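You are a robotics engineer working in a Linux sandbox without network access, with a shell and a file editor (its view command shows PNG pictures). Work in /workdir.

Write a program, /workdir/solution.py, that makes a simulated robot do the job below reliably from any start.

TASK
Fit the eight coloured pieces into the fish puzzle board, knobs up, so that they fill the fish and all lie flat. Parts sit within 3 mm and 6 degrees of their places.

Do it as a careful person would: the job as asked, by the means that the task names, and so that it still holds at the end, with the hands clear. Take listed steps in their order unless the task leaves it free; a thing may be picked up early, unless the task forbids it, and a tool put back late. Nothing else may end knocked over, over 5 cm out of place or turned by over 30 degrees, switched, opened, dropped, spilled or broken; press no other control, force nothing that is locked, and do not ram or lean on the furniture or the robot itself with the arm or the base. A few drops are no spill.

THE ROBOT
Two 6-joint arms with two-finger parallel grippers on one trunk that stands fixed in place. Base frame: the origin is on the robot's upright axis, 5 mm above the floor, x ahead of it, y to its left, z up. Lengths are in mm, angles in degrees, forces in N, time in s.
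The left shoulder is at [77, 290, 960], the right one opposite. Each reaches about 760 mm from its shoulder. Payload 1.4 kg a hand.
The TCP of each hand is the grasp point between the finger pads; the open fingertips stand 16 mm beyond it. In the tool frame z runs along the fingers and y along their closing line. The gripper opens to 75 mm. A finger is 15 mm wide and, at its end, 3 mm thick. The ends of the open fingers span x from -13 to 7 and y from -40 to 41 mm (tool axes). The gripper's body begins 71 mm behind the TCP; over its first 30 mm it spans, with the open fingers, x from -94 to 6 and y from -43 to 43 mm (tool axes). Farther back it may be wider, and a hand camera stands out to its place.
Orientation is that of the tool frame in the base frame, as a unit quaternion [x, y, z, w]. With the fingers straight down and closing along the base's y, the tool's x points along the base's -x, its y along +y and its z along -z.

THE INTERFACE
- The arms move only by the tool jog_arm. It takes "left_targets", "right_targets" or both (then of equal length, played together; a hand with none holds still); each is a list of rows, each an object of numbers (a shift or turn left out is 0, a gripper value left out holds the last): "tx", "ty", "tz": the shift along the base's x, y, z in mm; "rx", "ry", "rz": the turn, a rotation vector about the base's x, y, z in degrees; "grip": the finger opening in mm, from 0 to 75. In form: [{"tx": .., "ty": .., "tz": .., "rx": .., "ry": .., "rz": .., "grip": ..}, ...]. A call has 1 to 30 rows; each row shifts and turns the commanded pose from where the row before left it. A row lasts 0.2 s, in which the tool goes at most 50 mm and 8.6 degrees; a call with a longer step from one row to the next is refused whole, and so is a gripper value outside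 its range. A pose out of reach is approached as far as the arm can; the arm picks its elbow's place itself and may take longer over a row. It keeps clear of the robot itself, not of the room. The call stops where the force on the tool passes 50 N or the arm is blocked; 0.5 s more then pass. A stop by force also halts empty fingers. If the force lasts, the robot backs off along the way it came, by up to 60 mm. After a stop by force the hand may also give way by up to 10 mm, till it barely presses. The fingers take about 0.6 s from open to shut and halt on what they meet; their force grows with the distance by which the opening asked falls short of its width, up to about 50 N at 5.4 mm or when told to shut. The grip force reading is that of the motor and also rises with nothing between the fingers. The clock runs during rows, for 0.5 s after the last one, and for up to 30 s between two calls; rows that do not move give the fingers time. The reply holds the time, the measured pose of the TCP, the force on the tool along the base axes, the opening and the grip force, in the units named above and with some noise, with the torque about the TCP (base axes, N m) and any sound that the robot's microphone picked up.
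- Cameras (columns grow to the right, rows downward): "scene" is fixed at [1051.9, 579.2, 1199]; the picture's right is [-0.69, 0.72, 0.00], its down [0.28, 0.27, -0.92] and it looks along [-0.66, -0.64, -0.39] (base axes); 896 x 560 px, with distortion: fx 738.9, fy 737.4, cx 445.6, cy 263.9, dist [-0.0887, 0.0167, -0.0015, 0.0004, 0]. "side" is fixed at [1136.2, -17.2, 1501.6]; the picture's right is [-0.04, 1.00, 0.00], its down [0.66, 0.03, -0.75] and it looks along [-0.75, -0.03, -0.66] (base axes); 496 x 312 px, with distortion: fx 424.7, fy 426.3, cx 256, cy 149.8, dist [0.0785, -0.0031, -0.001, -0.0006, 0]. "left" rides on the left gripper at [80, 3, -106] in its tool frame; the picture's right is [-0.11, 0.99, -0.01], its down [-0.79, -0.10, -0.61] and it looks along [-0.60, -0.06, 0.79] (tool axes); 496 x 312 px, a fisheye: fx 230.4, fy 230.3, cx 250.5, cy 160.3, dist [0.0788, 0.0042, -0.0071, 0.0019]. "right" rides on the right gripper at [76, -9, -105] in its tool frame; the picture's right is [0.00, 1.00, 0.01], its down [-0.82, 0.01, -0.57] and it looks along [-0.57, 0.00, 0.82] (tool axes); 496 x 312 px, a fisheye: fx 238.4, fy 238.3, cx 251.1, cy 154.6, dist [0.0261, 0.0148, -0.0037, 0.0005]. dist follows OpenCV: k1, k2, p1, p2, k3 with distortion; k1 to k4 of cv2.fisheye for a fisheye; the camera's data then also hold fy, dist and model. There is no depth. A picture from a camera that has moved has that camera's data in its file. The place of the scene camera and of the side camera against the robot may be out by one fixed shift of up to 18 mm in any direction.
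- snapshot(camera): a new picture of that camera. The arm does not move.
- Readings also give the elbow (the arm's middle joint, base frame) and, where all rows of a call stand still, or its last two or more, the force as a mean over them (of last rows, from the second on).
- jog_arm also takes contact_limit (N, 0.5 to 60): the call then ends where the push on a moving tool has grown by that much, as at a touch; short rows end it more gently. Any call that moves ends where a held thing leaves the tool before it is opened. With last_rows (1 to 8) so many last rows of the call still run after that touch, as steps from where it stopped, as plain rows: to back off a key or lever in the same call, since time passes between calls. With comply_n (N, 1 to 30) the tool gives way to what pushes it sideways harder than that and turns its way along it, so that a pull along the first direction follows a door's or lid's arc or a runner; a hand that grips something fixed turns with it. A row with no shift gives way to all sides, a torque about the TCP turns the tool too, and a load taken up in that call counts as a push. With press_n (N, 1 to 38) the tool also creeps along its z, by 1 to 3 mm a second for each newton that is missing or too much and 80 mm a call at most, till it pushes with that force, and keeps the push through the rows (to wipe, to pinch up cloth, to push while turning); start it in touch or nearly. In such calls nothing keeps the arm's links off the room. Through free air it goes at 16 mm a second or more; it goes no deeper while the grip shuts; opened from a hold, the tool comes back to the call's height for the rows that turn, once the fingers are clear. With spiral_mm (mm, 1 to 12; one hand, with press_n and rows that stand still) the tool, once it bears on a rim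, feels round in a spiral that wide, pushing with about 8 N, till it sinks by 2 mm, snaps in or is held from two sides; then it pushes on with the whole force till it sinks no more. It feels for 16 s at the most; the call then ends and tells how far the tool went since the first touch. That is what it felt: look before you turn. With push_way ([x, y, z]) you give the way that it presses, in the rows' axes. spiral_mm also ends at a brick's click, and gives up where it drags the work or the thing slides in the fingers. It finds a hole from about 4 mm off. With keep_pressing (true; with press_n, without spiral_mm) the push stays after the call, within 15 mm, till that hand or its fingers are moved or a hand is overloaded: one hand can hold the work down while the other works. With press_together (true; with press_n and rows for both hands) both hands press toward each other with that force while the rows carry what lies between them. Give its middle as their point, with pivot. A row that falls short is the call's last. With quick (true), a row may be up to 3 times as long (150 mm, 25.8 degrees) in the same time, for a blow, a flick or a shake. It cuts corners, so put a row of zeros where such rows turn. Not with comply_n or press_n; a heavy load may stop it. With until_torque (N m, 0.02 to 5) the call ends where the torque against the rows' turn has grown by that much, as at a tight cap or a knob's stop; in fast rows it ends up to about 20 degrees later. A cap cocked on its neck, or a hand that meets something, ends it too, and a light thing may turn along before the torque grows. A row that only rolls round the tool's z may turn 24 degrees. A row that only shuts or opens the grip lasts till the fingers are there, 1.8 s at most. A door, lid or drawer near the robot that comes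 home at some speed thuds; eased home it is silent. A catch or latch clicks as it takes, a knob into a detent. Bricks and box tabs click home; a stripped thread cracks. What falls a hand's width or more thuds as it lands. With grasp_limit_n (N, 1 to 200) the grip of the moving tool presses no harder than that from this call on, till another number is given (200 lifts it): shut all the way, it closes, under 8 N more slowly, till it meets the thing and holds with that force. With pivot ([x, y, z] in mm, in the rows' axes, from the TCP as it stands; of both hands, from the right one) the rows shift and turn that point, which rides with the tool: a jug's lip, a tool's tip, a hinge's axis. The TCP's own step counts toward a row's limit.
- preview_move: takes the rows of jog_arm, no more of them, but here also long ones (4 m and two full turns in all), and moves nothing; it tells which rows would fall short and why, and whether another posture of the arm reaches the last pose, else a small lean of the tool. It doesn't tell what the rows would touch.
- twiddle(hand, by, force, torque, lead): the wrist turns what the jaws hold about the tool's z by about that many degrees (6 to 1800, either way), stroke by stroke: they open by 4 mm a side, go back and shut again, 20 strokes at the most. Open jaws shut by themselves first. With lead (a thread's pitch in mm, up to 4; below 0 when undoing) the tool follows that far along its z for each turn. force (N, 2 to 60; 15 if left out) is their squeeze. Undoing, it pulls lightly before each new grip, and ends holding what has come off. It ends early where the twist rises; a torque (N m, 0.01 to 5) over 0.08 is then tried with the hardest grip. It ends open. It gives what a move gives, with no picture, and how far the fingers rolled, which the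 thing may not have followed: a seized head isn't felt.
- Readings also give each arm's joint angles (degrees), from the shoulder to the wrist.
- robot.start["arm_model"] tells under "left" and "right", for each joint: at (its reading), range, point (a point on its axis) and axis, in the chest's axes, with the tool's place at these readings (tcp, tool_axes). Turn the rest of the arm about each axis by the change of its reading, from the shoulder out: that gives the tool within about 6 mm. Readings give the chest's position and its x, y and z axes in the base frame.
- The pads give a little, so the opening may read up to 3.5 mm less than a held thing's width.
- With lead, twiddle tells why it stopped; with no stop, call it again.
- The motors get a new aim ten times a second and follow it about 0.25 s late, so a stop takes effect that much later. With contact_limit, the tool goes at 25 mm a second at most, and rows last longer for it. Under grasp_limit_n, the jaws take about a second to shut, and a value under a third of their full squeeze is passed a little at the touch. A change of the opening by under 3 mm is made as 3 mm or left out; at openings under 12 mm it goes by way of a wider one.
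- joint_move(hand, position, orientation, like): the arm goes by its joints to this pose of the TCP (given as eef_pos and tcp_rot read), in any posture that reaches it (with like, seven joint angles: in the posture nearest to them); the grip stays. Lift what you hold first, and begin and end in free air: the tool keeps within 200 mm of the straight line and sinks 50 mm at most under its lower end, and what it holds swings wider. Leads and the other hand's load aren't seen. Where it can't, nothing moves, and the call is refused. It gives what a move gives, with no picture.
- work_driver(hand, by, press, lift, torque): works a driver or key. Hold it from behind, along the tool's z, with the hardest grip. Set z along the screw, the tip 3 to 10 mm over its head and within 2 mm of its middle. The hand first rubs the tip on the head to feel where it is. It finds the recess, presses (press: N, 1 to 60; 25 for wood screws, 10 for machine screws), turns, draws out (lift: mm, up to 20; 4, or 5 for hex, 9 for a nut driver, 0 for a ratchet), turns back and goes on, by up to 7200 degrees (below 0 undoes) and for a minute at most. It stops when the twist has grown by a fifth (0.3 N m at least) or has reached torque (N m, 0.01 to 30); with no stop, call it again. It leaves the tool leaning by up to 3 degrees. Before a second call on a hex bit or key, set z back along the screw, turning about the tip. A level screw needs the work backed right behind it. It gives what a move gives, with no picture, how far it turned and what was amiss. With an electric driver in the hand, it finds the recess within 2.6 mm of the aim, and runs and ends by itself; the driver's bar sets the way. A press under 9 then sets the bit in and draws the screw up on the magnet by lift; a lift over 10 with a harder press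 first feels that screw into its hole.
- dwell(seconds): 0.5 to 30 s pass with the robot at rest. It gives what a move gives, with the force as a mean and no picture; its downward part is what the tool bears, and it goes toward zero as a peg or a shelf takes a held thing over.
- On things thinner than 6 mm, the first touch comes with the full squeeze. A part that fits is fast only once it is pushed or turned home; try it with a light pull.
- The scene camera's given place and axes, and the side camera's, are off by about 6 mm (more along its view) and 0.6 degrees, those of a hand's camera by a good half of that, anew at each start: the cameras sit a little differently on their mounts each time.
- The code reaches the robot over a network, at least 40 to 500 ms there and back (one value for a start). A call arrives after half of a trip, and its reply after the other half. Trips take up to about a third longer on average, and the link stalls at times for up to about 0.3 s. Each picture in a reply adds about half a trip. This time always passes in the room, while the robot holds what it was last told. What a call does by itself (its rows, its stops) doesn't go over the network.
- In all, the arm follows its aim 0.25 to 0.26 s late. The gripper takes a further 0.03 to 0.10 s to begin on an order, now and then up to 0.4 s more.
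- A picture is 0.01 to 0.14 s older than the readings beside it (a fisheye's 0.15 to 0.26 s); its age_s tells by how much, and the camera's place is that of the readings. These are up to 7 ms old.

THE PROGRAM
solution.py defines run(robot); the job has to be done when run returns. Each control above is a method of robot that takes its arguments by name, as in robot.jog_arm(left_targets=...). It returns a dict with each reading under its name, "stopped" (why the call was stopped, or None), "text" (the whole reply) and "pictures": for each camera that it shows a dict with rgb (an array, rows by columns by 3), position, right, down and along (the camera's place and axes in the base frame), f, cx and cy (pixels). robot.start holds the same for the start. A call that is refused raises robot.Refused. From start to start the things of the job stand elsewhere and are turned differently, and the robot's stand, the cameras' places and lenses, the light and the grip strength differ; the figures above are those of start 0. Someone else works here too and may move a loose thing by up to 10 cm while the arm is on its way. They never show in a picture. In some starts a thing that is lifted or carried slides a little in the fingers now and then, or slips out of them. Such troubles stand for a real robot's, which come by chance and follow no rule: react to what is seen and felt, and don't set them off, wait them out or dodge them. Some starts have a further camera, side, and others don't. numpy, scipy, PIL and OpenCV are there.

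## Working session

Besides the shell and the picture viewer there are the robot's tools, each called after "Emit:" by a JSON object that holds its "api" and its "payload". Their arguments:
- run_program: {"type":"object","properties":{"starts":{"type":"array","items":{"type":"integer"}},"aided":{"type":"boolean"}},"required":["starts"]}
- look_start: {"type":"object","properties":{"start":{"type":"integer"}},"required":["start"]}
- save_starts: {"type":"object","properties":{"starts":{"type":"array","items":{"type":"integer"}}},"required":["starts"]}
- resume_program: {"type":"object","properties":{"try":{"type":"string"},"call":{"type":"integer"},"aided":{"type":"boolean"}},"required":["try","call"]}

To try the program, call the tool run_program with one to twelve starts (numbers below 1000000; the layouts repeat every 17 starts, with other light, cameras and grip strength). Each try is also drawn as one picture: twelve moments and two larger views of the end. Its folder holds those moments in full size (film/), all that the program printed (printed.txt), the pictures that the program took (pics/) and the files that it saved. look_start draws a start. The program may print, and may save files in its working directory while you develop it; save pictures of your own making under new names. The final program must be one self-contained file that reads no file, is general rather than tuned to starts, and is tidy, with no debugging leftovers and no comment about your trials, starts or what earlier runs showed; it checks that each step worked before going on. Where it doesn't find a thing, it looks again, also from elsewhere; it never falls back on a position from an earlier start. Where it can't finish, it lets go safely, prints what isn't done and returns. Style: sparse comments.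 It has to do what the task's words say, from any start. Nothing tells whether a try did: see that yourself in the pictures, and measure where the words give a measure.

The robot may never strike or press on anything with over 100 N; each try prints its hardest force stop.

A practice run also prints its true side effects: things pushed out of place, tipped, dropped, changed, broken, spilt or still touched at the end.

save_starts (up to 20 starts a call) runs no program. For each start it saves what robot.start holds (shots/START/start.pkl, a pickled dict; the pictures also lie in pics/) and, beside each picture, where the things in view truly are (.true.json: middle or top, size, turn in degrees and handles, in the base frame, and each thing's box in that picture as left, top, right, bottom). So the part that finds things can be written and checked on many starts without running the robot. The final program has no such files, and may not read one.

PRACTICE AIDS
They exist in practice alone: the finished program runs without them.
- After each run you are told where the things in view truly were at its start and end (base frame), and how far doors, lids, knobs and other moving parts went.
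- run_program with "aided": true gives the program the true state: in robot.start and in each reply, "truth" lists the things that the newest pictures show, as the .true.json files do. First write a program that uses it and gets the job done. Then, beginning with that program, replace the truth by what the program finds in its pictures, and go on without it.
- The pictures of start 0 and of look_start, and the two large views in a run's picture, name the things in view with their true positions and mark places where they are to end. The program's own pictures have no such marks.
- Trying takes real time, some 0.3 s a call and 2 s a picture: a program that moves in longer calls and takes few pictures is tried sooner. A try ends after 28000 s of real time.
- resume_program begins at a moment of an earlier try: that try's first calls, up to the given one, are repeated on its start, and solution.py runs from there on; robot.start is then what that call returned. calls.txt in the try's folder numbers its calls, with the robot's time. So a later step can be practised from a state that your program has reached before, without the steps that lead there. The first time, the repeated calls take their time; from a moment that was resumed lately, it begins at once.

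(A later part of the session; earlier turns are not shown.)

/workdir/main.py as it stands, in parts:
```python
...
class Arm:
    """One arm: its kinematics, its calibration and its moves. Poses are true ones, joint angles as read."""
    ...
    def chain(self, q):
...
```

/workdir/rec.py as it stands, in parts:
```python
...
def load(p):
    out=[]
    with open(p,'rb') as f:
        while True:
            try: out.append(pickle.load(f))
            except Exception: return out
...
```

```bash
cd /workdir && cat src/p4.py build.py rec.py show.py tr.sh nud.py
```

```text
NEAR_STATIONS = (320, 60, 0), (310, 240, -5), (310, 430, -5)
FAR_STATIONS = (450, 430, 7), (470, 240, 7), (440, 60, 12)

# Points around the fingers, the gripper's body and the hand camera, in the tool's frame.
GRIPPER = np.array([
    (x, side * y, z) for side in (-1, 1) for x, y, z in [
        (-15, 18, -6), (-32, 22, -22), (-52, 30, -43), (-72, 40, -62), (0, 28, -25), (-10, 46, -55), (-96, 46, -69),
        (-96, 0, -69), (-45, 48, -69), (-96, 46, -140), (-45, 55, -170), (74, 22, -86), (102, 22, -100)]])
PAD = np.array([2.0, 0.0, 7.0])
YAWS, LEANS = np.arange(0, 360, 10), np.array([-10, 0, 8, 15, 21, 26, 31, 36, 41])
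HOVER, WIDE = 45, 32
WRIST, LOWERING, WHOLE_ARM = [3, 4, 5], [1, 3, 4, 5], [0, 1, 2, 3, 4, 5]


class Job:
    def __init__(self, robot):
        self.robot = robot
        self.arms = [Arm(robot, "left"), Arm(robot, "right")]
        self.table = Table()

    def high_pose(self, arm, x, y, lean, yaw=0):
        return tool_pose((x, arm.side * y, self.table.z + 215), arm.side * yaw, lean)

    def park(self, arm):
        arm.follow(arm.route(self.high_pose(arm, 260, 420, 5, 25), self.table.z + 215))

    def survey(self, arm, stations):
        views = []
        for station in stations:
            arm.follow(arm.route(self.high_pose(arm, *station), self.table.z + 215))
            views.append(arm.look())
        return views

    def board_views(self, arm, count):
        """Looks at the board from postures that differ as much as can be."""
        table, centre = self.table, self.table.places[BOARD][:3, 3]
        draws = np.random.default_rng(0).uniform([-250, -300, 125, -140, -20], [80, 300, 230, 140, 35], (3000, 5))
        draws = draws[draws[:, 2] > np.interp(length(draws[:, :2]), [100, 220], [125, 205])]
        poses = np.array([tool_pose(centre + d[:3], *d[3:]) for d in draws])
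        q, slack = arm.inverse(poses)
        seen = apply(inv(poses @ arm.mount), centre[None])[:, 0]
        bearing = seen[:, :2] / length(seen)[:, None]
        good = (slack > 8) & (length((bearing - [0, -0.15]) / [0.4, 0.2]) < 1) & (seen[:, 2] > 0)
        good &= (poses[:, 0, 3] > 300) & (arm.side * poses[:, 1, 3] > -150) & (abs(q[:, 5]) < 1.5)
        q, poses, chosen = q[good] * [2, 2, 1, 1, 1, 0.5], poses[good], []
        apart = length(q - arm.q * [2, 2, 1, 1, 1, 0.5])
        for _ in range(min(count, len(q))):
            chosen.append(apart.argmax())
            apart = np.minimum(apart, length(q - q[chosen[-1]]))
        views = []
        for i in sorted(chosen, key=lambda i: q[i, 5]):
            try:
                arm.follow(arm.route(poses[i], max(poses[i, 2, 3], arm.tool()[2, 3])))
                views.append(arm.look())
            except Trouble as trouble:
                trace(trouble) #DEV
        return views

    def get_bearings(self):
        table, views, sightings = self.table, {}, []

        def sight(new):
            for view in new:
                place = table.sight_board(view)
                trace('sight', view.arm.hand, None if place is None else place[:3, 3]) #DEV
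                if place is not None:
                    table.places.setdefault(BOARD, flat(*place[:2, 3], table.z, yaw_of(place)))
                    seen = inv(view.pose) @ place
                    seen[:3, 3] /= table.scale
                    sightings.append((view, seen))

        for arm in self.arms:
            arm.settle_aim(arm.q)
        for arm in self.arms:
            self.park(arm)
        for arm in self.arms:
            views[arm] = self.survey(arm, NEAR_STATIONS)
            self.park(arm)
        for arm in self.arms[::-1]:
            sight(views[arm])
        misfit = table.calibrate(self.arms, sightings, [])
        trace('first', table.z, table.scale, table.places[BOARD][:3, 3], misfit) #DEV
        tips = []
        for arm in self.arms:
            more = self.survey(arm, FAR_STATIONS) + self.board_views(arm, 6)
            self.park(arm)
            sight(more)
            views[arm] += more
            uv = find_fingertips(views[arm])
            if uv is not None:
                tips.append((views[arm][0], uv))
        misfit = table.calibrate(self.arms, sightings, tips)
        trace('second', table.z, table.scale, table.places[BOARD][:3, 3], misfit) #DEV
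        views = [view for pair in zip(*views.values()) for view in pair]
        for view in views:
            view.pose = view.arm.tool(view.q) @ view.arm.mount
        for name in PIECES:
            share, place = table.find_piece(name, views[:12])
            trace('found', name, share, None if place is None else place[:3, 3]) #DEV
            if share > 0.55:
                table.places[name] = place
        table.map_room(views)

    def grasp(self, name, yaw, lean):
        """The tool's pose on a knob, in the piece's frame."""
        T = tool_pose((0, 0, 0), yaw, lean)
        pad, tip = apply(T, np.array([PAD, (5.5, 0, 16)]))
        return shift(-pad[0], -pad[1], self.table.shapes[name].top + 2.5 - tip[2]) @ T

    def stance_costs(self, arm, name, poses):
        """How awkward it is to work in each of some tool poses; infinite where it can't be done."""
        slack = np.minimum(arm.inverse(poses)[1], arm.inverse(shift(z=25) @ poses)[1])
        points = apply(poses, GRIPPER)
        cost = (np.maximum(20 - slack, 0) / 9) ** 2 + self.table.overlap(points - [0, 0, 3], name) / 3
        cost += (np.maximum(200 - points[..., 0].min(-1), 0) / 35) ** 2
        return np.where(slack > 7, cost, np.inf)

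    def plan(self, name):
        """The next leg of a piece's way home, as (cost, arm, grasp, place to put it down or None for home)."""
        table = self.table
        grasps = np.array([[self.grasp(name, yaw, lean) for lean in LEANS] for yaw in YAWS])
        spots = np.array([shift(*spot, table.z) for spot in table.free_spots(name)]).reshape(-1, 4, 4)
        turned = (np.arange(len(YAWS))[:, None] + np.arange(len(YAWS))) % len(YAWS)
        options, there, onward = [], [], []
        for arm in self.arms:
            take = self.stance_costs(arm, name, table.places[name] @ grasps) + ((LEANS - 8) / 35) ** 2
            put = self.stance_costs(arm, name, table.home(name) @ grasps) + (LEANS / 14) ** 2
            best = np.unravel_index((take + put).argmin(), take.shape)
            options.append(((take + put)[best], arm, grasps[best], None))
            if len(spots):
                at_spots = self.stance_costs(arm, name, spots[:, None, None] @ grasps)[:, turned]
                there.append(take + at_spots)
                onward.append((at_spots + put).min((2, 3)))
        for arm, cost in zip(self.arms, there):
            cost = cost + np.min(onward, 0)[..., None, None] + 3
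            spot, turn, *best = np.unravel_index(cost.argmin(), cost.shape)
            options.append((cost.min(), arm, grasps[tuple(best)], spots[spot] @ flat(0, 0, 0, np.radians(YAWS[turn]))))
        return min(options, key=lambda option: option[0])

    def travel(self, arm, target, grip=None):
        """Goes to a pose on the lowest way that is clear."""
        table, points = self.table, np.r_[GRIPPER, fingertips(arm.opening)]
        if arm.held:
            points = np.r_[points, apply(arm.in_hand, table.shapes[arm.held].lower[::10])]
        routes = [arm.route(target, table.z + height) for height in (70, 90, 110, 135, 165, 205)]
        risks = [table.overlap(apply(route, points) - [0, 0, 12], arm.held).sum() for route in routes]
        arm.follow(routes[np.argmin(risks + 3 * np.arange(len(routes)))], 25 if arm.held else 40, grip)

    def above(self, arm, target):
        """A pose over the target that the arm reaches."""
        poses = np.array([shift(z=z) @ target for z in range(HOVER, 20, -4)])
        return poses[(arm.inverse(inv(arm.drift) @ poses)[1] > 4.5).argmax()]

    def track_held(self, arm, view):
        """Finds the held piece in the picture again."""
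        name, shapes = arm.held, self.table.shapes
        expected, best = arm.tool() @ arm.in_hand, (0.5, None)
        for guess in [expected] + [place for _, place in view.search(shapes[name], expected, 10, 30, 1, 3)]:
            _, places, shares = view.fit(shapes, {name: guess}, {name: doubt(3, 3, 5, 5)}, FIXED, (7, 5, 3, 2, 2))
            if shares[name] > best[0]:
                best = shares[name], places[name]
        trace('held', name, round(best[0], 2), None if best[1] is None else untwist(inv(expected) @ best[1]) * [1, 1, 1, 57.3, 57.3, 57.3], arm.opening) #DEV
        if best[1] is not None:
            arm.in_hand = inv(arm.tool()) @ best[1]

    def observe(self, arm, anchor, reach=0):
        """Looks at the board or a loose piece and updates where it, the hand and what that holds are."""
        table, view = self.table, arm.look()
        guesses, best = [table.places[anchor]], None
        if reach:
            found = view.search(table.shapes[anchor], guesses[0], reach, 4 if anchor == BOARD else 15, 1.3, 3)
            guesses = [place for _, place in found] + guesses
            if arm.held:
                self.track_held(arm, view)
        for guess in guesses:
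            places, doubts = {anchor: guess}, {anchor: FIXED if anchor == BOARD else LYING}
            for name in table.seated * (anchor == BOARD):
                places[name] = guess @ inv(table.places[BOARD]) @ table.places[name]
                doubts[name] = doubt(0.2, 0.001, 0.001, 0.3)
            if arm.held:
                places[arm.held], doubts[arm.held] = arm.tool() @ arm.in_hand, doubt(0.15, 0.15, 0.3, 0.3)
            fit = view.fit(table.shapes, places, doubts, doubt(3, 3, 0.5, 0.5), (7, 5, 3, 2, 2) if reach else (3, 2, 2), arm.held)
            if best is None or fit[2][anchor] > best[2][anchor]:
                best = fit
            if fit[2][anchor] > 0.88:
                break
        camera, places, shares = best
        keep(kind='view', hand=arm.hand, camera=camera, places=places, shares=shares, blind=np.packbits(view.blind), held=arm.held, scale=table.scale, tool=camera @ inv(arm.mount)) #DEV
        if shares[anchor] < 0.55:
            trace('lost', anchor, shares) #DEV
            if reach:
                raise Trouble(f"the {anchor} is not where it was")
            return self.observe(arm, anchor, 15)
        arm.drift = camera @ inv(view.pose) @ arm.drift
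        table.places.update(places)
        if arm.held:
            arm.in_hand = inv(arm.tool()) @ places[arm.held]
        return shares

    def pick(self, arm, name, grasp):
        table = self.table
        self.travel(arm, self.above(arm, table.places[name] @ grasp), WIDE)
        arm.drift = np.eye(4)
        self.observe(arm, name, 15)
        arm.straight(shift(z=3) @ table.places[name] @ grasp)
        for step in range(12):
            shares = self.observe(arm, name, 0 if step else 8)
            error = difference(table.places[name] @ grasp @ shift(*PAD), arm.tool() @ shift(*PAD))
            trace('pick', error * [1, 1, 1, 57.3, 57.3, 57.3], round(shares[name], 2), arm.drift[2] @ arm.tool()[:, 3] - arm.tool()[2, 3]) #DEV
            if length(error[:2]) < 1.2 and abs(error[2]) < 1.2:
                break
            arm.nudge(error, arm.tool()[:3, 3], LOWERING if abs(error[2]) > 1 else WRIST)
        arm.play([arm.q], 0)
        knob = 2 * table.shapes[name].knob_radius
        trace('grip', arm.opening, knob) #DEV
        if not knob - 4.5 < arm.opening < knob + 2:
            raise Trouble(f"missed the knob of the {name} piece")
        arm.held, arm.in_hand = name, inv(arm.tool()) @ table.places[name]
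        self.track_held(arm, arm.look())
        arm.straight(self.above(arm, arm.tool()))

    def release(self, arm):
        name = arm.held
        self.table.places[name] = arm.tool() @ arm.in_hand
        arm.held = None
        arm.play([arm.q], 2 * self.table.shapes[name].knob_radius + 3)
        arm.grip(WIDE - 6)
        arm.straight(self.above(arm, arm.tool()))

    def put_down(self, arm, spot):
        name = arm.held
        self.travel(arm, self.above(arm, spot @ inv(arm.in_hand)))
        arm.drift = np.eye(4)
        self.track_held(arm, arm.look())
        arm.straight(shift(z=-2) @ spot @ inv(arm.in_hand), 7)
        self.release(arm)
        trace('put', difference(self.table.places[name], spot)) #DEV
        self.table.places[name] = spot
        self.observe(arm, name, 15)

    def insert(self, arm):
        table, name = self.table, arm.held
        shape = table.shapes[name]
        neighbours = [other for other in table.seated if table.gaps(name, table.home(name), [other]).min() < 5]
        self.travel(arm, self.above(arm, table.home(name) @ inv(arm.in_hand)))
        arm.drift = np.eye(4)
        self.observe(arm, BOARD, 15)
        depth = table.shapes[BOARD].top - shape.home[2, 3]
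        arm.straight(shift(z=(shape.top if neighbours else depth) + 6) @ table.home(name) @ inv(arm.in_hand), 7)
        for step in range(50):
            shares = self.observe(arm, BOARD, 0 if step else 8)
            place, home = table.places[name], table.home(name)
            heights = apply(inv(home) @ place, shape.lower)[:, 2]
            if heights.mean() < 2.2:
                trace('in', difference(place, home) * [1, 1, 1, 57.3, 57.3, 57.3]) #DEV
                break
            upper = neighbours and heights.mean() > shape.top - 1.5
            others = neighbours if upper else neighbours + [BOARD]
            error = difference(table.roomiest(name, others), place)
            rim = shape.top if upper else depth
            gap = table.gaps(name, place, others).min()
            off = length(error[:2]) + abs(error[5]) * shape.radius * 0.7
            clear = heights.min() - rim
            trace('ins', error * [1, 1, 1, 57.3, 57.3, 57.3], 'gap %.2f clear %.1f sh %.2f %.2f' % (gap, clear, shares[BOARD], shares[name]), self.robot.last[arm.hand + '_force']) #DEV
            if clear > 2.5 and length(error[3:5]) > np.radians(1.3):
                joints, error[2] = WHOLE_ARM, 5 - clear
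            elif off < 0.45 or (gap > 0.2 and off < 0.7) or (heights.mean() < depth - 1.5):
                joints, error[2] = LOWERING, -2
            elif clear > 3.5:
                joints, error[2] = LOWERING, 2 - clear
            else:
                joints = WRIST
            arm.nudge(error, place[:3, 3], joints, clear > 0.5)
        self.release(arm)
        view = arm.look()
        places = {n: table.places[n] for n in [BOARD, *table.seated]}
        places[name] = table.home(name)
        doubts = {n: doubt(1, 1, 1, 1) for n in places}
        doubts[BOARD] = FIXED
        camera, places, shares = view.fit(table.shapes, places, doubts, doubt(3, 3, 0.5, 0.5), (7, 5, 3, 2, 2))
        keep(kind='view', hand=arm.hand, camera=camera, places=places, shares=shares, blind=np.packbits(view.blind), held=arm.held, scale=table.scale, tool=camera @ inv(arm.mount)) #DEV
        rel = inv(table.home(name)) @ places[name]
        print(name, 'steps', step, untwist(rel) * [1, 1, 1, 57.3, 57.3, 57.3], round(shares[name], 2)) #DEV
        table.places[name] = table.home(name) @ flat(*rel[:2, 3], 0, yaw_of(rel))
        table.seated.append(name)

    def work(self):
        self.get_bearings()
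        busy = None
        for name in PIECES:
            for leg in range(3):
                cost, arm, grasp, spot = self.plan(name)
                trace('PLAN', name, cost, arm.hand, 'lean', 180 - tilt_of(grasp), None if spot is None else spot[:2, 3]) #DEV
                if busy not in (None, arm):
                    self.park(busy)
                busy = arm
                self.pick(arm, name, grasp)
                if spot is None:
                    self.insert(arm)
                    break
                self.put_down(arm, spot)
        self.park(busy)


def run(robot):
    Job(robot).work()
import sys,glob,re
src=''.join(open(f).read() for f in sorted(glob.glob('/workdir/src/p*.py')))
open('/workdir/main.py','w').write(src)
if len(sys.argv)>1 and sys.argv[1]=='final':
    open('/workdir/solution.py','w').write(''.join(l for l in src.splitlines(True) if '#DEV' not in l))
elif len(sys.argv)>1 and sys.argv[1]=='dev':
    open('/workdir/solution.py','w').write(src+'''
import sys; sys.path.append('/workdir')
import rec
run=rec.wrap(run,globals())
''')
import pickle,time,cv2,traceback,numpy as np
np.set_printoptions(suppress=True,precision=2,linewidth=220)
cv2.setNumThreads(1)
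class Rec:
    def __init__(s,robot):
        s._r=robot; s.start=robot.start; s.Refused=robot.Refused; s.f=open('calls.pkl','wb'); s.n=0; pickle.dump(('start',{},robot.start),s.f); s.clock=0
    def __getattr__(s,name):
        def call(**kw):
            s.n+=1
            try: r=getattr(s._r,name)(**kw)
            except s.Refused as e: pickle.dump((name,kw,'REFUSED '+str(e)),s.f); raise
            s.clock=r.get('clock',s.clock); s.last=r if 'clock' in r and 'left_force' in r else s.__dict__.get('last')
            pickle.dump((name,kw,r),s.f); s.f.flush(); return r
        return call
def wrap(run,G):
    def go(robot):
        R=Rec(robot); f=open('trace.txt','w'); fv=open('views.pkl','wb'); t0=time.time()
        G['trace']=lambda *a: print(f'[{R.n}]',*a,file=f,flush=True)
        G['keep']=lambda **k: (pickle.dump(dict(n=R.n,**k),fv),fv.flush())
        try: run(R)
        except Exception: traceback.print_exc(file=f); print(traceback.format_exc()[-700:])
        finally: f.close(); print('calls',R.n,'clock',R.clock,'real',round(time.time()-t0),'cpu',round(time.process_time()))
    return go
def load(p):
    out=[]
    with open(p,'rb') as f:
        while True:
            try: out.append(pickle.load(f))
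            except Exception: return out
class Replay:
    class Refused(Exception): pass
    def __init__(s,run): s.C=load(f'/workdir/runs/{run}/calls.pkl'); s.start=s.C[0][2]; s.n=0
    def __getattr__(s,name):
        def call(**kw):
            s.n+=1; c=s.C[s.n]; assert c[0]==name,(s.n,c[0],name); return c[2]
        return call
def truth(run):
    import json,glob
    i=int(run.split('start')[1])%17; T={}
    for f in glob.glob(f'/workdir/shots/{i}/pics/*.true.json')+glob.glob(f'/workdir/shots/{i+17}/pics/*.true.json'):
        t=json.load(open(f)); t=t if isinstance(t,list) else t['things']
        for x in t: T['board' if 'board' in x['name'] else x['name'].replace(' puzzle piece','')]=x
    return T
import sys,rec
from main import *
run=sys.argv[1]; C=rec.load(f'runs/{run}/calls.pkl'); V={d['n']:d for d in rec.load(f'runs/{run}/views.pkl') if d['kind']=='view'}
crop=sys.argv[2]=='c'; ims=[]; S=None; k=4 if crop else 1.9
for n in map(int,sys.argv[3:]):
    while C[n][0]!='snapshot': n-=1
    v=View(list(C[n][2]['pictures'].values())[0]); im=cv2.resize(cv2.resize(v.rgb,(496,312)),None,fx=k,fy=k,interpolation=cv2.INTER_CUBIC)
    if n in V:
        d=V[n]; S=S or {m:Shape(m,d['scale']) for m in(BOARD,*PIECES)}; v.blind=np.unpackbits(d['blind']).reshape(v.blind.shape); P={m:inv(d['camera'])@p for m,p in d['places'].items()}
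        for m in P:
            for p in v.project(apply(P[m],v.visible_edges(S,P,m)[0])): cv2.circle(im,np.rint(((p+.5)*k-.5)*16).astype(int),10,(255,0,255) if m==d['held'] else (0,255,0),-1,cv2.LINE_AA,4)
    if crop: im=im[50*k:220*k,130*k:370*k].copy()
    cv2.putText(im,str(n),(10,30),0,1,(255,0,0),2); ims.append(im)
if len(ims)%2 and len(ims)>1: ims.append(ims[0]*0)
cv2.imwrite('my/b.png',np.vstack([np.hstack(ims[i:i+2]) for i in range(0,len(ims),2)])[...,::-1])
#!/bin/bash
# tr.sh run from to
grep -v sight runs/$1/trace.txt | awk -v a=${2:-0} -v b=${3:-99999} '{n=substr($1,2)+0} n>=a&&n<=b' | sed -E 's/([0-9]\.[0-9]{2})[0-9]+/\1/g; s/ +/ /g; s/\[ /[/g; s/np.float64//g; s/([^0-9])0\./\1./g' | cut -c1-170
import sys,rec,types
from main import *
run=sys.argv[1]; a,b=int(sys.argv[2]),int(sys.argv[3])
C=rec.load(f'runs/{run}/calls.pkl'); D=rec.load(f'runs/{run}/views.pkl'); V={d['n']:d for d in D if d['kind']=='view'}
A={h:Arm(types.SimpleNamespace(start=C[0][2]),h) for h in('left','right')}
f=lambda x:' '.join('%3d'%round(v) for v in np.degrees(x)*100)
for d in D:
    n=d['n']
    if d['kind']=='nudge' and a<=n<=b:
        vis=np.linalg.solve(A[d['hand']].jacobian(d['q']),difference(V[n+1]['tool'],V[n-1]['tool'])) if n+1 in V and n-1 in V else np.zeros(6)
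        print(n,'w',f(d['wanted']),'|g',f(d['got']),'|v',f(vis),'|A',f(d['A'][[1,3]]))
print([(C[i][0][:3],C[i][2].get('clock')) for i in range(a,a+6)],np.degrees(d.get('q',0)))
```

```bash
cd /workdir && ./tr.sh 013_start4 50 135
```

```text
[57] second 741.13 1.05 [369.33 -178.91 741.14] [2.54 2.28 3.46 2.7 23.81 17.44 5.32 1.48 2.93 2.16 4.62 4.83 3.89 4.07 2.78 2.38 2.25]
[57] found yellow .94 [223.68 -418.72 741.14]
[57] found teal .86 [407.25 166.25 741.14]
[57] found white .92 [456.84 -427.81 741.14]
[57] found orange .86 [388.75 300.47 741.14]
[57] found blue .91 [331.25 50.25 741.14]
[57] found red .91 [249.68 -344.72 741.14]
[57] found green .94 [497.25 34.25 741.14]
[57] found purple .84 [308.36 -460.54 741.14]
[57] PLAN yellow 1.14 right lean 10.00 None
[61] pick [2.64 -4.53 -.74 -1.07 -.31 -.09] .87 -3.20
[63] pick [2.5 -4.32 -.46 -1.04 -.31 .13] .88 -3.50
[65] pick [2.62 -4.26 -.51 -1.18 -.28 .05] .89 -3.45
[67] pick [2.57 -4.31 -.54 -1.26 -.2 .28] .92 -3.46
[69] pick [2.58 -4.32 -.48 -1.23 -.06 .34] .88 -3.53
[71] pick [2.64 -4.27 -.47 -1.21 -.09 .16] .86 -3.45
[73] pick [2.57 -4.33 -.45 -1.23 -.04 .27] .86 -3.40
[75] pick [2.71 -4.33 -.61 -1.37 .06 .21] .88 -3.18
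[77] pick [2.71 -4.41 -.66 -1.32 .17 .36] .81 -3.18
[79] pick [2.74 -4.41 -.59 -1.29 .2 .12] .84 -3.22
[81] pick [2.79 -4.32 -.55 -1.36 .22 -.05] .83 -3.13
[83] pick [2.77 -4.28 -.5 -1.31 .11 . ] .81 -3.44
[85] grip 12.5 13.58
[86] held yellow .82 [-.71 -1.57 .56 -.8 -.1 .89] 12.5
[89] held yellow .91 [.19 .31 -.61 .85 .51 .16] 12.5
[91] held yellow .95 [-.18 -.22 .31 .16 -.13 .08] 12.5
[91] ins [2.81 -.13 -11.44 .13 -.1 -.23] gap -.31 clear 5.5 sh .97 .95 [.9, -.1, 2.1]
[93] ins [-.27 .63 -4.6 .9 .43 .17] gap .60 clear -1.8 sh .93 .99 [1.3, -.6, -.3]
[95] ins [-.17 .72 -4.65 .84 .39 -.17] gap .62 clear -1.7 sh .93 .99 [-.1, -.8, .5]
[97] ins [-.18 .52 -4.66 .83 .37 .17] gap .64 clear -1.7 sh .93 .98 [-.6, -.4, -.8]
[99] in [.93 -.66 1.17 -.64 -.15 -.17]
[103] PLAN teal .45 left lean .0 None
[108] pick [-1.32 .18 -1.16 -.19 .4 -.61] .89 -.59
[110] pick [-.74 -.07 -.67 -.22 .39 -.09] .88 -.61
[111] grip 12.5 13.58
[112] held teal .9 [1.12 .03 .27 -.13 -.19 -.22] 12.5
[115] held teal .94 [.05 .08 -.23 -.44 -.1 -.01] 12.5
[117] held teal .93 [.02 .02 -.05 -. -.04 -.04] 12.5
[117] ins [1.41 -1.13 -18.48 .09 -.2 .12] gap -.86 clear 7.2 sh .95 .93 [-5.5, 8.9, -.1]
[119] ins [-.04 .09 -14.84 .16 .14 -.17] gap .45 clear 3.6 sh .95 .93 [-2.8, 4.7, -.6]
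[121] ins [.74 -1.02 -11.21 -.16 -.12 .03] gap -.30 clear -.1 sh .97 .92 [3.6, -4.9, 1.3]
[123] ins [.36 -.66 -9.29 -.15 -.04 -.06] gap .05 clear 3.4 sh .97 .91 [3.6, -6.3, .0]
[125] ins [.12 -.56 -4.78 -.26 -.09 -.49] gap .11 clear -1.2 sh .96 .96 [4.5, -6.7, .4]
[127] in [.26 .14 1.51 -.06 .1 -.35]
[131] PLAN white .05 right lean .0 None
```

```bash
cd /workdir && python show.py 013_start4 f 59 63 && python nud.py 013_start4 60 86
```

```text
62 w   0   0   0 -131  42  18 |g   8  -8   3  -9  12  39 |v   2   4   2 -11  -4  31 |A 210 114
64 w   0   0   0 -126  35   0 |g  24   3  -3   5   7   1 |v  15   7  -6   8 -10 -11 |A 210 143
66 w   0   0   0 -126  33   0 |g -10  -1   2   3   0   0 |v -11  -1   3  -1 -11  -4 |A 210 144
68 w   0   0   0 -128  29 -22 |g  -1   1   0  -1  -9 -10 |v  -1  -5   6 -11  -6 -10 |A 210 144
70 w   0   0   0 -129  28 -30 |g  17   5  -3   2   1   0 |v  14   1  -2   2   4  -2 |A 210 144
72 w   0   0   0 -128  30   0 |g   6   1   0  -1   5  11 |v   2   0   1  -3  -7   6 |A 210 144
74 w   0   0   0 -128  31 -21 |g  -2   1  -1  -2   2   0 |v  -6   2  -3   6 -15  -8 |A 210 144
76 w   0   0   0 -130  29 -16 |g  -9  -1   1   2  -1 -10 |v  -7  -9   7  -9  -3  -9 |A 210 144
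78 w   0   0   0 -133  26 -32 |g   0  -5   5  -9   1 -10 |v   1  -1   3  -4   1  -9 |A 210 144
80 w   0   0   0 -131  31   0 |g   1   6  -5  -1  -1   0 |v  -2   6  -5   2  -6  -3 |A 210 144
82 w   0   0   0 -129  33  12 |g  -3  -6   2   9   3   9 |v   0   0   2   2   9  13 |A 210 144
84 w   0   0   0 -129  31   0 |g   0   0   0   0   0   0 |v   0   0   0   0   0   0 |A 210 144
[('jog', 128.3), ('sna', None), ('jog', 129.6), ('sna', None), ('jog', 130.9), ('sna', None)] [60.59 72.17 33.85 57.24 96.9  18.5 ]
```

View /workdir/my/b.png

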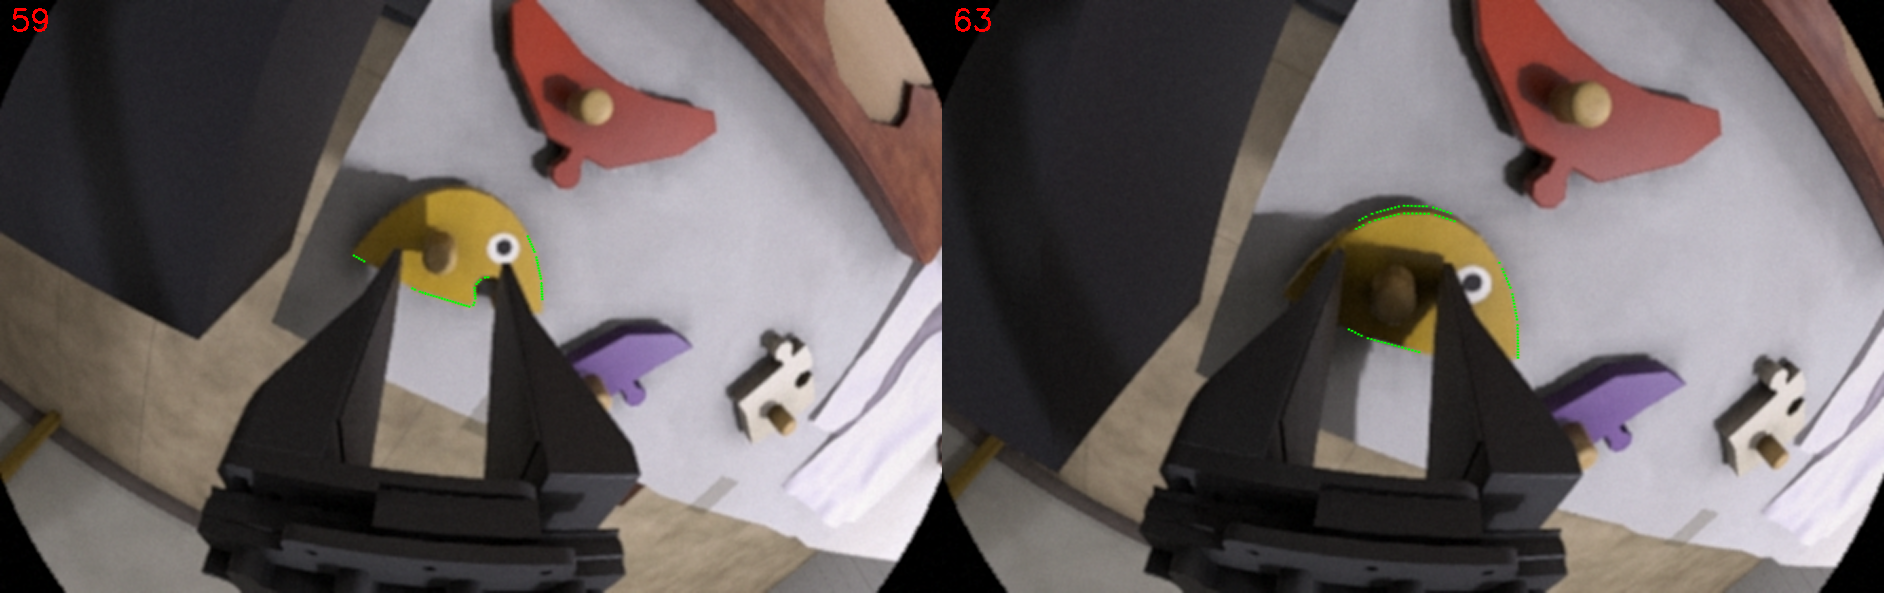

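```bash
cd /workdir && python -c "
import rec,numpy as np
C=rec.load('runs/013_start4/calls.pkl')
for n in (58,60,62,64,66,85):
    c=C[n]; print(n,c[0],[ {k:round(v,2) for k,v in r.items()} for r in c[1]['right_targets']][-3:]); print(c[2]['right_joint angles'],c[2]['right_eef_pos'],c[2]['right_force'],c[2]['right_torque']); 
print(C[64][2]['text'])
print(C[0][2]['arm_model']['right']['range'])
"
```

```text
58 jog_arm [{'tx': -1.75, 'ty': 0.89, 'tz': -9.43, 'rx': 0.94, 'ry': 0.43, 'rz': -3.09}, {'tx': -1.08, 'ty': 0.56, 'tz': -5.89, 'rx': 0.6, 'ry': 0.24, 'rz': -1.93}, {'tx': -0.38, 'ty': 0.22, 'tz': -1.98, 'rx': 0.2, 'ry': 0.08, 'rz': -0.66}]
[-46.4, 16.1, 0.0, 130.4, 44.9, 84.7, 26.8] [218.4, -415.6, 816.9] [0.8, 0.2, 1.5] [-0.03, 0.08, 0.07]
60 jog_arm [{'tx': -0.6, 'ty': -1.17, 'tz': -6.37, 'rx': -0.13, 'ry': -0.05, 'rz': -0.1}, {'tx': -0.42, 'ty': -0.76, 'tz': -4.25, 'rx': -0.09, 'ry': -0.03, 'rz': -0.07}, {'tx': -0.16, 'ty': -0.25, 'tz': -1.49, 'rx': -0.03, 'ry': -0.01, 'rz': -0.02}]
[-48.0, 23.3, 0.0, 133.0, 35.5, 84.7, 25.9] [213.1, -418.6, 777.6] [1.3, 0.2, 5.2] [-0.02, 0.12, -0.04]
62 jog_arm [{'tx': 2.9, 'ty': 1.73, 'tz': 5.36, 'rx': 0.34, 'ry': -0.29, 'rz': -0.37}, {'tx': 5.2, 'ty': -11.38, 'tz': -5.08, 'rx': -3.32, 'ry': -0.56, 'rz': -0.94}, {'tx': -2.54, 'ty': 6.83, 'tz': 2.91, 'rx': 2.06, 'ry': 0.03, 'rz': 0.85}]
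[-47.9, 23.2, 0.0, 133.0, 35.4, 84.8, 26.3] [213.5, -418.8, 777.6] [1.4, -1.1, 1.9] [-0.01, 0.06, 0.02]
64 jog_arm [{'tx': -2.22, 'ty': 4.36, 'tz': 2.18, 'rx': 1.05, 'ry': 0.61, 'rz': -0.18}, {'tx': 4.63, 'ty': -12.49, 'tz': -5.37, 'rx': -3.48, 'ry': -0.86, 'rz': 0.3}, {'tx': -2.07, 'ty': 8.16, 'tz': 3.32, 'rx': 2.31, 'ry': 0.27, 'rz': -0.22}]
[-47.7, 23.2, 0.0, 133.0, 35.5, 84.9, 26.3] [213.9, -418.2, 777.5] [1.6, -1.2, 0.9] [-0.08, 0.07, 0.03]
66 jog_arm [{'tx': -2.25, 'ty': 4.9, 'tz': 2.05, 'rx': 1.15, 'ry': 0.68, 'rz': 0.18}, {'tx': 5.07, 'ty': -13.67, 'tz': -5.84, 'rx': -3.81, 'ry': -0.93, 'rz': 0.33}, {'tx': -2.44, 'ty': 9.39, 'tz': 3.8, 'rx': 2.66, 'ry': 0.32, 'rz': -0.25}]
[-47.8, 23.2, 0.0, 133.0, 35.5, 84.9, 26.3] [213.5, -418.3, 777.6] [0.3, 0.3, 0.7] [-0.04, 0.07, 0.01]
85 jog_arm [{'tx': -2.74, 'ty': 4.32, 'tz': 2.07, 'rx': 1.15, 'ry': 0.64, 'rz': -0.06, 'grip': 0.0}]
[-47.7, 23.2, 0.0, 133.0, 35.7, 84.8, 26.3] [213.4, -417.2, 777.9] [1.7, -2.2, -0.2] [-0.05, 0.01, -0.01]
clock: 130.9
left_eef_pos: [282.5, 444.5, 965.3]
left_tcp_rot: [-0.145, 0.989, 0.006, 0.026]
left_force: [3.9, 2.4, 1.5]
left_torque: [0.01, -0.03, 0.05]
left_grip_width: 75.0
left_finger_force: 0.0
left_joint angles: [-31.0, 5.1, 0.0, 102.1, 69.8, 89.6, -14.3]
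left_elbow: [97.0, 322.0, 1222.8]
right_eef_pos: [213.9, -418.2, 777.5]
right_tcp_rot: [0.602, 0.791, 0.062, -0.092]
right_force: [1.6, -1.2, 0.9]
right_torque: [-0.08, 0.07, 0.03]
right_grip_width: 32.2
right_finger_force: 0.1
right_joint angles: [-47.7, 23.2, 0.0, 133.0, 35.5, 84.9, 26.3]
right_elbow: [144.0, -392.1, 1202.9]
right joints allow a turn about the tool's z of: [50.0, -150.0]
chest position: [-0.1, -0.0, 959.9]
chest axes: [[1.0, 0.0, 0.0], [0.0, 1.0, -0.0001], [0.0, 0.0001, 1.0]]
[[-148.0, 173.0], [-88.0, 118.0], [0.0, 0.0], [2.0, 175.0], [-88.0, 88.0], [2.0, 178.0], [-118.0, 118.0]]
```

```bash
cd /workdir && ./tr.sh 013_start0 57 230 | grep -v held | cut -c1-120 | head -70; python nud.py 013_start0 88 180
```

```text
[60] pick [-.99 .16 -6.61 -.29 .03 .26] .94 .07
[62] pick [-2.05 .53 -1.46 -.49 -.17 .34] .93 -.94
[64] pick [2.34 .5 1.05 -.39 -1.04 .03] .93 -1.05
[66] pick [2.3 .47 .87 -.4 -.87 -.03] .9 -2.23
[68] pick [-4.1 -.08 -5.19 -.38 .44 .1 ] .93 -.69
[70] pick [1.43 -.1 -4. -.51 -.9 -.15] .93 -.81
[72] pick [-.87 -.23 .53 -.5 -.6 -.05] .93 -.99
[73] grip 11.2 12.31
[80] ins [.37 -.21 -12.31 -.01 -.07 .11] gap .61 clear 7.0 sh 1.00 .93 [1.3, -1.1, 1.5]
[82] ins [.53 -.38 -9.99 .94 .85 -.52] gap .63 clear 4.3 sh .58 .95 [-6.6, -3.3, -.6]
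[84] ins [-1.25 -.78 -8.03 .81 1.32 -.07] gap -.16 clear 2.2 sh .65 .93 [.1, -1.1, .0]
[86] ins [-.63 -.28 -12.44 1.21 .81 -.1 ] gap .51 clear 6.7 sh .61 .94 [4.3, .9, .9]
[88] lost board {'board': (.54), 'yellow': (.91)}
[89] ins [1.89 -5.04 -9.78 .27 -.4 1.08] gap -2.94 clear 4.3 sh .84 .91 [4.2, 1.8, .5]
[91] ins [1.4 -.22 -8.37 1.59 .11 -.04] gap -.20 clear 2.5 sh .80 .96 [3.5, 2.5, .2]
[93] ins [-2. -.78 -8.83 1.64 .83 .08] gap -.80 clear 2.9 sh .81 .96 [-1.9, -1.2, -.1]
[95] ins [1.23 -1.37 -4.99 .72 -.25 .05] gap -.50 clear -.6 sh .81 .95 [-4.7, -1.4, -1.7]
[97] lost board {'board': (.48), 'yellow': (.94)}
[98] ins [-1.19 .58 -4.76 .11 -.08 -1.02] gap -.30 clear -.5 sh 1.00 .93 [7.3, 2.8, .6]
[100] ins [.94 .96 -4.33 .13 -.76 -.18] gap .64 clear -1.5 sh 1.00 .94 [-.9, -.7, -.8]
[102] in [-. -.98 2.21 .5 2.03 -.49]
[106] PLAN teal 6.44 left lean 7.99 [360. 80.]
[112] pick [1.26 3.11 -2.48 -.08 -.79 .83] .78 -.75
[114] pick [-.22 .26 .63 -1.1 -.24 -.6 ] .74 -.71
[115] grip 11.2 12.31
[123] put [-.54 1.78 1.37 .01 .01 . ]
[124] PLAN teal 3.71 right lean 26.0 None
[131] pick [-.89 -.77 -5.03 .91 .62 .07] .98 -1.81
[133] pick [1.05 -.41 1.04 1.46 .1 .14] .98 -3.86
[134] grip 11.2 12.31
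[140] ins [-.18 .53 -10.53 .07 -.98 .68] gap -.01 clear .1 sh .97 .86 [6.4, 2.0, -.2]
[142] ins [-.56 -.25 -11.08 -.08 -.82 .09] gap -.18 clear .7 sh .96 .86 [-1.7, -1.3, .0]
[144] ins [-.01 .01 -13.2 -.1 -.99 .09] gap .16 clear 2.7 sh .95 .88 [-3.9, -.6, .4]
[146] ins [-.86 -.32 -10.82 -.11 -.96 .09] gap -.24 clear .3 sh .97 .87 [-4.2, -2.2, -.4]
[148] ins [-.52 -.51 -13.48 -.15 -1.05 .03] gap -.09 clear 3.0 sh .96 .85 [3.1, 1.9, .7]
[150] ins [1.2 .37 -14.07 .05 -1.43 .02] gap -.55 clear 3.5 sh .97 .85 [-4.2, -2.8, -.4]
[152] ins [1.36 .61 -6.53 .23 -1.31 .39] gap -.27 clear .8 sh .97 .88 [.3, .6, -.9]
[154] ins [.91 .23 -7.45 .15 -1.21 .07] gap .02 clear 1.8 sh .97 .88 [-9.9, -4.5, -.1]
[156] ins [-2.97 -1.21 -11.56 -.28 -.34 .14] gap -2.53 clear 1.2 sh .96 .85 [.5, .7, .8]
[158] ins [.45 -.48 -10.54 -.09 -1.16 .06] gap .08 clear -.0 sh .97 .86 [-.6, -.7, .1]
[160] ins [-.51 -.43 -11.97 -.06 -.99 -.03] gap -.02 clear 1.5 sh .96 .87 [1.7, .6, .2]
[162] ins [1.18 .33 -12.71 .07 -1.35 -.07] gap -.59 clear 2.1 sh .96 .88 [3.1, 2.1, .3]
[164] ins [.02 -.1 -12.99 -.07 -1.07 -.09] gap .39 clear 2.5 sh .96 .85 [-.1, .3, 1.1]
[166] ins [-.83 -.37 -12.73 -.18 -.86 -.1 ] gap -.15 clear 2.3 sh .97 .85 [-4.0, -2.1, -.5]
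[168] ins [.67 .02 -12.67 -.09 -1.16 .01] gap -.08 clear 2.1 sh .96 .87 [5.6, 3.3, 1.1]
[170] ins [.64 -.02 -10.13 -.02 -1.24 .03] gap -.05 clear -.4 sh .96 .85 [1.5, 1.2, -.2]
[172] ins [.73 .06 -10.2 -.04 -1.28 -.01] gap -.16 clear -.4 sh .97 .87 [-1.5, -.6, -.2]
[174] ins [.62 -.03 -10.23 .02 -1.22 -. ] gap -.05 clear -.3 sh .97 .88 [1.2, -.4, -.9]
[176] ins [.49 .05 -10.25 .03 -1.2 -.05] gap .08 clear -.3 sh .98 .86 [-6.6, -3.1, -.9]
[178] ins [.42 .06 -10.29 -.01 -1.21 -.06] gap .13 clear -.2 sh .97 .88 [-4.2, -2.4, .0]
[180] ins [-.28 -.07 -10.41 -.11 -1.11 -.06] gap .16 clear -.1 sh .97 .88 [4.7, 2.7, .3]
[182] ins [.64 .27 -7.27 .03 -1.24 -.14] gap -.08 clear 1.6 sh .97 .89 [.0, -.2, -.6]
[184] ins [.16 -.09 -7.4 -.1 -1.13 .02] gap .43 clear 1.8 sh .97 .88 [1.5, .6, -.4]
[186] ins [-.03 -.11 -7.5 -.08 -.97 -.01] gap .34 clear 1.9 sh .97 .88 [.4, .3, .3]
[188] ins [-.27 -.16 -7.32 -.11 -1. -.1 ] gap .18 clear 1.7 sh .97 .90 [-5.5, -1.7, -.2]
[190] ins [-.62 .14 -6.53 -.21 -.81 -1.04] gap .37 clear .9 sh .97 .88 [-7.2, -3.6, -.6]
[192] ins [.09 -.16 -6.31 -.42 -1. -.34] gap .23 clear .6 sh .96 .88 [1.6, 1.7, .4]
[194] ins [-.32 .2 -5.16 -.55 -.81 -.24] gap .36 clear -.6 sh .96 .86 [3.8, 2.1, 2.7]
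[196] ins [-.4 .07 -5.27 -.56 -1.01 -.19] gap .18 clear -.5 sh .95 .86 [-2.9, -1.4, 1.2]
[198] ins [-.43 -.08 -5.26 -.56 -1.01 -.19] gap .09 clear -.6 sh .96 .86 [1.8, .9, .6]
[200] ins [.24 -.08 -5.05 -.66 -1.2 -.1 ] gap .17 clear -.9 sh .96 .86 [-5.0, -3.4, -.2]
[202] ins [-.28 -.29 -5.06 -.73 -1.16 -.1 ] gap .25 clear -.9 sh .97 .90 [-7.8, -4.4, -1.4]
[204] ins [-.24 -.31 -5.04 -.7 -1.18 -.1 ] gap .29 clear -.9 sh .95 .89 [-9.3, -5.5, .1]
[206] ins [-.33 -.18 -5.1 -.65 -1.18 -.11] gap .16 clear -.8 sh .95 .87 [-2.9, -2.2, .6]
[208] ins [.48 .12 -5.12 -.61 -1.32 -.17] gap -.07 clear -.8 sh .96 .88 [5.1, 2.2, -.3]
[210] ins [-.18 -.03 -5. -.63 -1.13 .2 ] gap .19 clear -.9 sh .96 .89 [7.2, 3.4, 1.7]
[212] ins [-.17 .1 -4.94 -.58 -1.1 -.13] gap .33 clear -.9 sh .96 .86 [7.5, 4.3, 2.8]
[214] ins [-.17 .05 -4.91 -.58 -1.12 -.04] gap .29 clear -1.0 sh .96 .87 [-.3, -1.0, 1.3]
[216] ins [-.11 .05 -4.93 -.53 -1.11 .02] gap .32 clear -.9 sh .96 .89 [-.5, -.8, .3]
[218] ins [-.13 .05 -4.94 -.57 -1.12 -.07] gap .33 clear -.9 sh .96 .88 [3.6, 1.4, .5]
90 w   0  13   0  31 110 -150 |g   5   3  18  35 112 -151 |v  -6  15 -23  82  82 -170 |A 199  57
92 w   0   0   0 -23  24   0 |g   6  -3  -6 -53  28   1 |v   4  15 -31 -48  43   3 |A 208 123
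94 w -46 -87 150 -63 -141   0 |g -34  -3  91 -33 -138  -1 |v -30  -3  93 -43 -144  15 |A 225 144
96 w   0   0   0  -5  48 -23 |g   1   2  16 -11  39 -30 |v   9 -134 340 -307 -44 -18 |A 225 144
99 w   0   0   0   0  -9 118 |g   6   1 -19  31  -9 100 |v   1 -13  29   7   2  98 |A 225 144
101 w   0   0   0 -31  -8  23 |g  -1   2  41 -49 -13  21 |v -28 264 -476 275 -99  61 |A 225 144
113 w   0  47   0 -39 134  71 |g  19  56   3 -45 141 100 |v  10  44  22 -80 124  98 |A 207  81
132 w   0  63   0 -18  -8   0 |g  -9  54  -3 -20 -21 -10 |v  -2  96 -43  24  -9  -6 |A 203 143
141 w   0   0   0  -5 -33 -60 |g -12  -5  24 -28 -50 -50 |v  -2 -11  16 -34 -38 -60 |A 225 143
143 w   0   0   0  13   0   0 |g  -1  -2 -42  68   0   0 |v  -1  -5 -42  65  -3   1 |A 225  42
145 w   0  22   0 -16   0   0 |g   6  54 -54  -1  -2   0 |v   0  52 -47  -5   3  -1 |A 190 144
147 w   0   0   0  20  -5   0 |g   5   2 -69  71  -9   0 |v  -2  -9 -45  61 -14   0 |A 225  42
149 w   0   0   0  15   5   0 |g  -7 -12  -2  59  -1   0 |v   1  -2 -21  67   3   1 |A 225  42
151 w   7 -76 150 -126  23   0 |g   3   7 143 -151  19   0 |v   0  19 134 -144  15   7 |A 241 127
153 w   0   0   0 -35 -10 -39 |g -11  -9   5 -11 -20 -30 |v  -2  -8  -1  -2 -19 -34 |A 241 144
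155 w   0   0   0 -21   0   0 |g   0  11 -79 -19   3  -1 |v   1 -17 -34 -50   7 -10 |A 241 144
157 w   0   0   0  70  -9 -11 |g   4  -4   4  71 -21   0 |v  -1   5 -11  78 -25   7 |A 241  42
159 w   0   0   0  -5  15 -14 |g   2  -4 -19   3  10 -20 |v   0   0 -29  12   7 -21 |A 241 144
161 w   0   0   0  14   5   0 |g  -3   2 -31  68   1   0 |v   0  -5 -19  65  -1   1 |A 241  42
163 w   0   0   0 -26   7   0 |g  -2  -4   9 -30   1   0 |v   0  -1   3 -29   1  -2 |A 241 142
165 w   0  22   0 -14   5   0 |g   2   2  10 -21  -1   0 |v   0  -2  15 -35   2  -1 |A 199 137
167 w   0   0   0  20   0  10 |g   7  11  11  31   1  10 |v   1   3 -14  48   0  18 |A 241  42
169 w   0   0   0 -14   7   0 |g   0  -5  22 -50   0   0 |v   1  19  19 -36   5   4 |A 241 111
171 w   0   0   0 -13   7   0 |g   3  -2   6  -4  -1   0 |v  -1 -11  22 -16  -3  -2 |A 241 111
173 w   0   0   0 -15   7   0 |g  -2   2  -7   3   1   0 |v   0   0   1  -4   1   0 |A 241 111
175 w   0   0   0 -12   8   0 |g  -3  -3  17 -11   8   1 |v  -1   1  -3   0   2  -1 |A 241 111
177 w   0   0   0 -10   6   0 |g   1   0  -2  -2   0   0 |v  -1  -2   4  -4  -1   0 |A 241 111
179 w   0   0   0  -9   5   0 |g  -4  10  -6  -5   1  -1 |v   0   1   0 -15   6  -1 |A 241 111
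[('sna', None), ('sna', None), ('jog', 150.3), ('sna', None), ('jog', 151.6), ('sna', None)] 0.0
```

```bash
cd /workdir && python -c "
import rec,types,pickle
from main import *
for s in (0,1,2):
    S=pickle.load(open(f'shots/{s}/start.pkl','rb')); print(S['chest position'],S['chest axes'])
    for h in ('left','right'):
        a=Arm(types.SimpleNamespace(start=S),h); T,p,ax=a.chain(np.zeros(6)); print(h,p.ravel(),T[:3,3])
print(S['arm_model']['right'])
print(ax.round(4).tolist(),T.round(4).tolist())
"
```

```text
[0.2, -0.0, 960.1] [[1.0, 0.0004, 0.0], [-0.0004, 1.0, 0.0], [0.0, 0.0, 1.0]]
left [  60.08  300.02  919.2    80.04  299.98  960.1    80.08  300.05 1224.09   20.03  300.02 1469.07  -19.47  299.97 1543.05   20.02  264.67 1543.04] [  64.07  133.72 1543.05]
right [  60.32 -299.98  919.2    80.34 -299.94  960.1    80.34 -299.94 1224.09   20.32 -299.96 1469.08  -19.21 -299.99 1543.09   20.34 -264.67 1543.15] [  64.31 -133.69 1543.07]
[-0.0, -0.2, 960.1] [[1.0, -0.0004, 0.0], [0.0004, 1.0, 0.0], [0.0, 0.0, 1.0]]
left [  60.12  299.78  919.2    80.12  299.71  960.1    80.17  299.71 1224.09   20.12  299.71 1469.05  -19.38  299.74 1543.14   20.1   264.51 1543.17] [  64.04  133.46 1543.18]
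right [  59.88 -300.22  919.2    79.84 -300.18  960.1    79.83 -300.2  1224.14   19.88 -300.2  1469.22  -19.57 -300.22 1543.16   19.9  -264.88 1543.14] [  63.92 -133.95 1543.17]
[0.2, 0.0, 960.0] [[1.0, -0.0003, 0.0], [0.0003, 1.0, 0.0], [0.0, 0.0, 1.0]]
left [  60.29  299.98  919.1    80.3   299.98  960.     80.34  299.93 1223.96   20.28  299.99 1468.93  -19.2   300.   1542.92   20.3   264.68 1542.94] [  64.27  133.6  1542.9 ]
right [  60.11 -300.02  919.1    80.11 -300.    960.     80.15 -299.99 1224.02   20.13 -300.   1468.97  -19.4  -299.96 1543.07   20.13 -264.76 1543.09] [  64.12 -133.68 1543.08]
{'at': [24.44, 5.03, 0.0, 88.99, 86.13, 89.43, 23.98], 'range': [[-148.0, 173.0], [-88.0, 118.0], [0.0, 0.0], [2.0, 175.0], [-88.0, 88.0], [2.0, 178.0], [-118.0, 118.0]], 'point': [[60.0, -300.0, -40.9], [78.2, -291.7, 0.0], [78.2, -291.7, 0.0], [99.3, -282.1, 263.0], [325.6, -179.3, 305.7], [361.4, -163.0, 231.5], [325.2, -179.1, 196.4]], 'axis': [[0.0, 0.0, 1.0], [-0.4137, 0.9104, 0.0], [0.0, 0.0, 0.0], [-0.4137, 0.9104, 0.0], [-0.4137, 0.9104, 0.0], [-0.9104, -0.4137, 0.0027], [-0.0065, 0.0079, -0.9999]], 'slides': [False, False, False, False, False, False, False], 'tcp': [280.4, -178.4, 65.6], 'tool_axes': [[-0.9999, -0.008, 0.0064], [-0.008, 0.9999, 0.0079], [-0.0065, 0.0079, -0.9999]]}
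[[0.0, 0.0, 1.0], [0.0003, 1.0, 0.0], [0.0003, 1.0, -0.0], [0.0003, 1.0, -0.0], [1.0, -0.0003, -0.0001], [0.0003, 1.0, 0.0001]] [[1.0, -0.0001, 0.0003, 64.1184], [-0.0003, 0.0001, 1.0, -133.6833], [-0.0001, -1.0, 0.0001, 1543.0839], [0.0, 0.0, 0.0, 1.0]]
```

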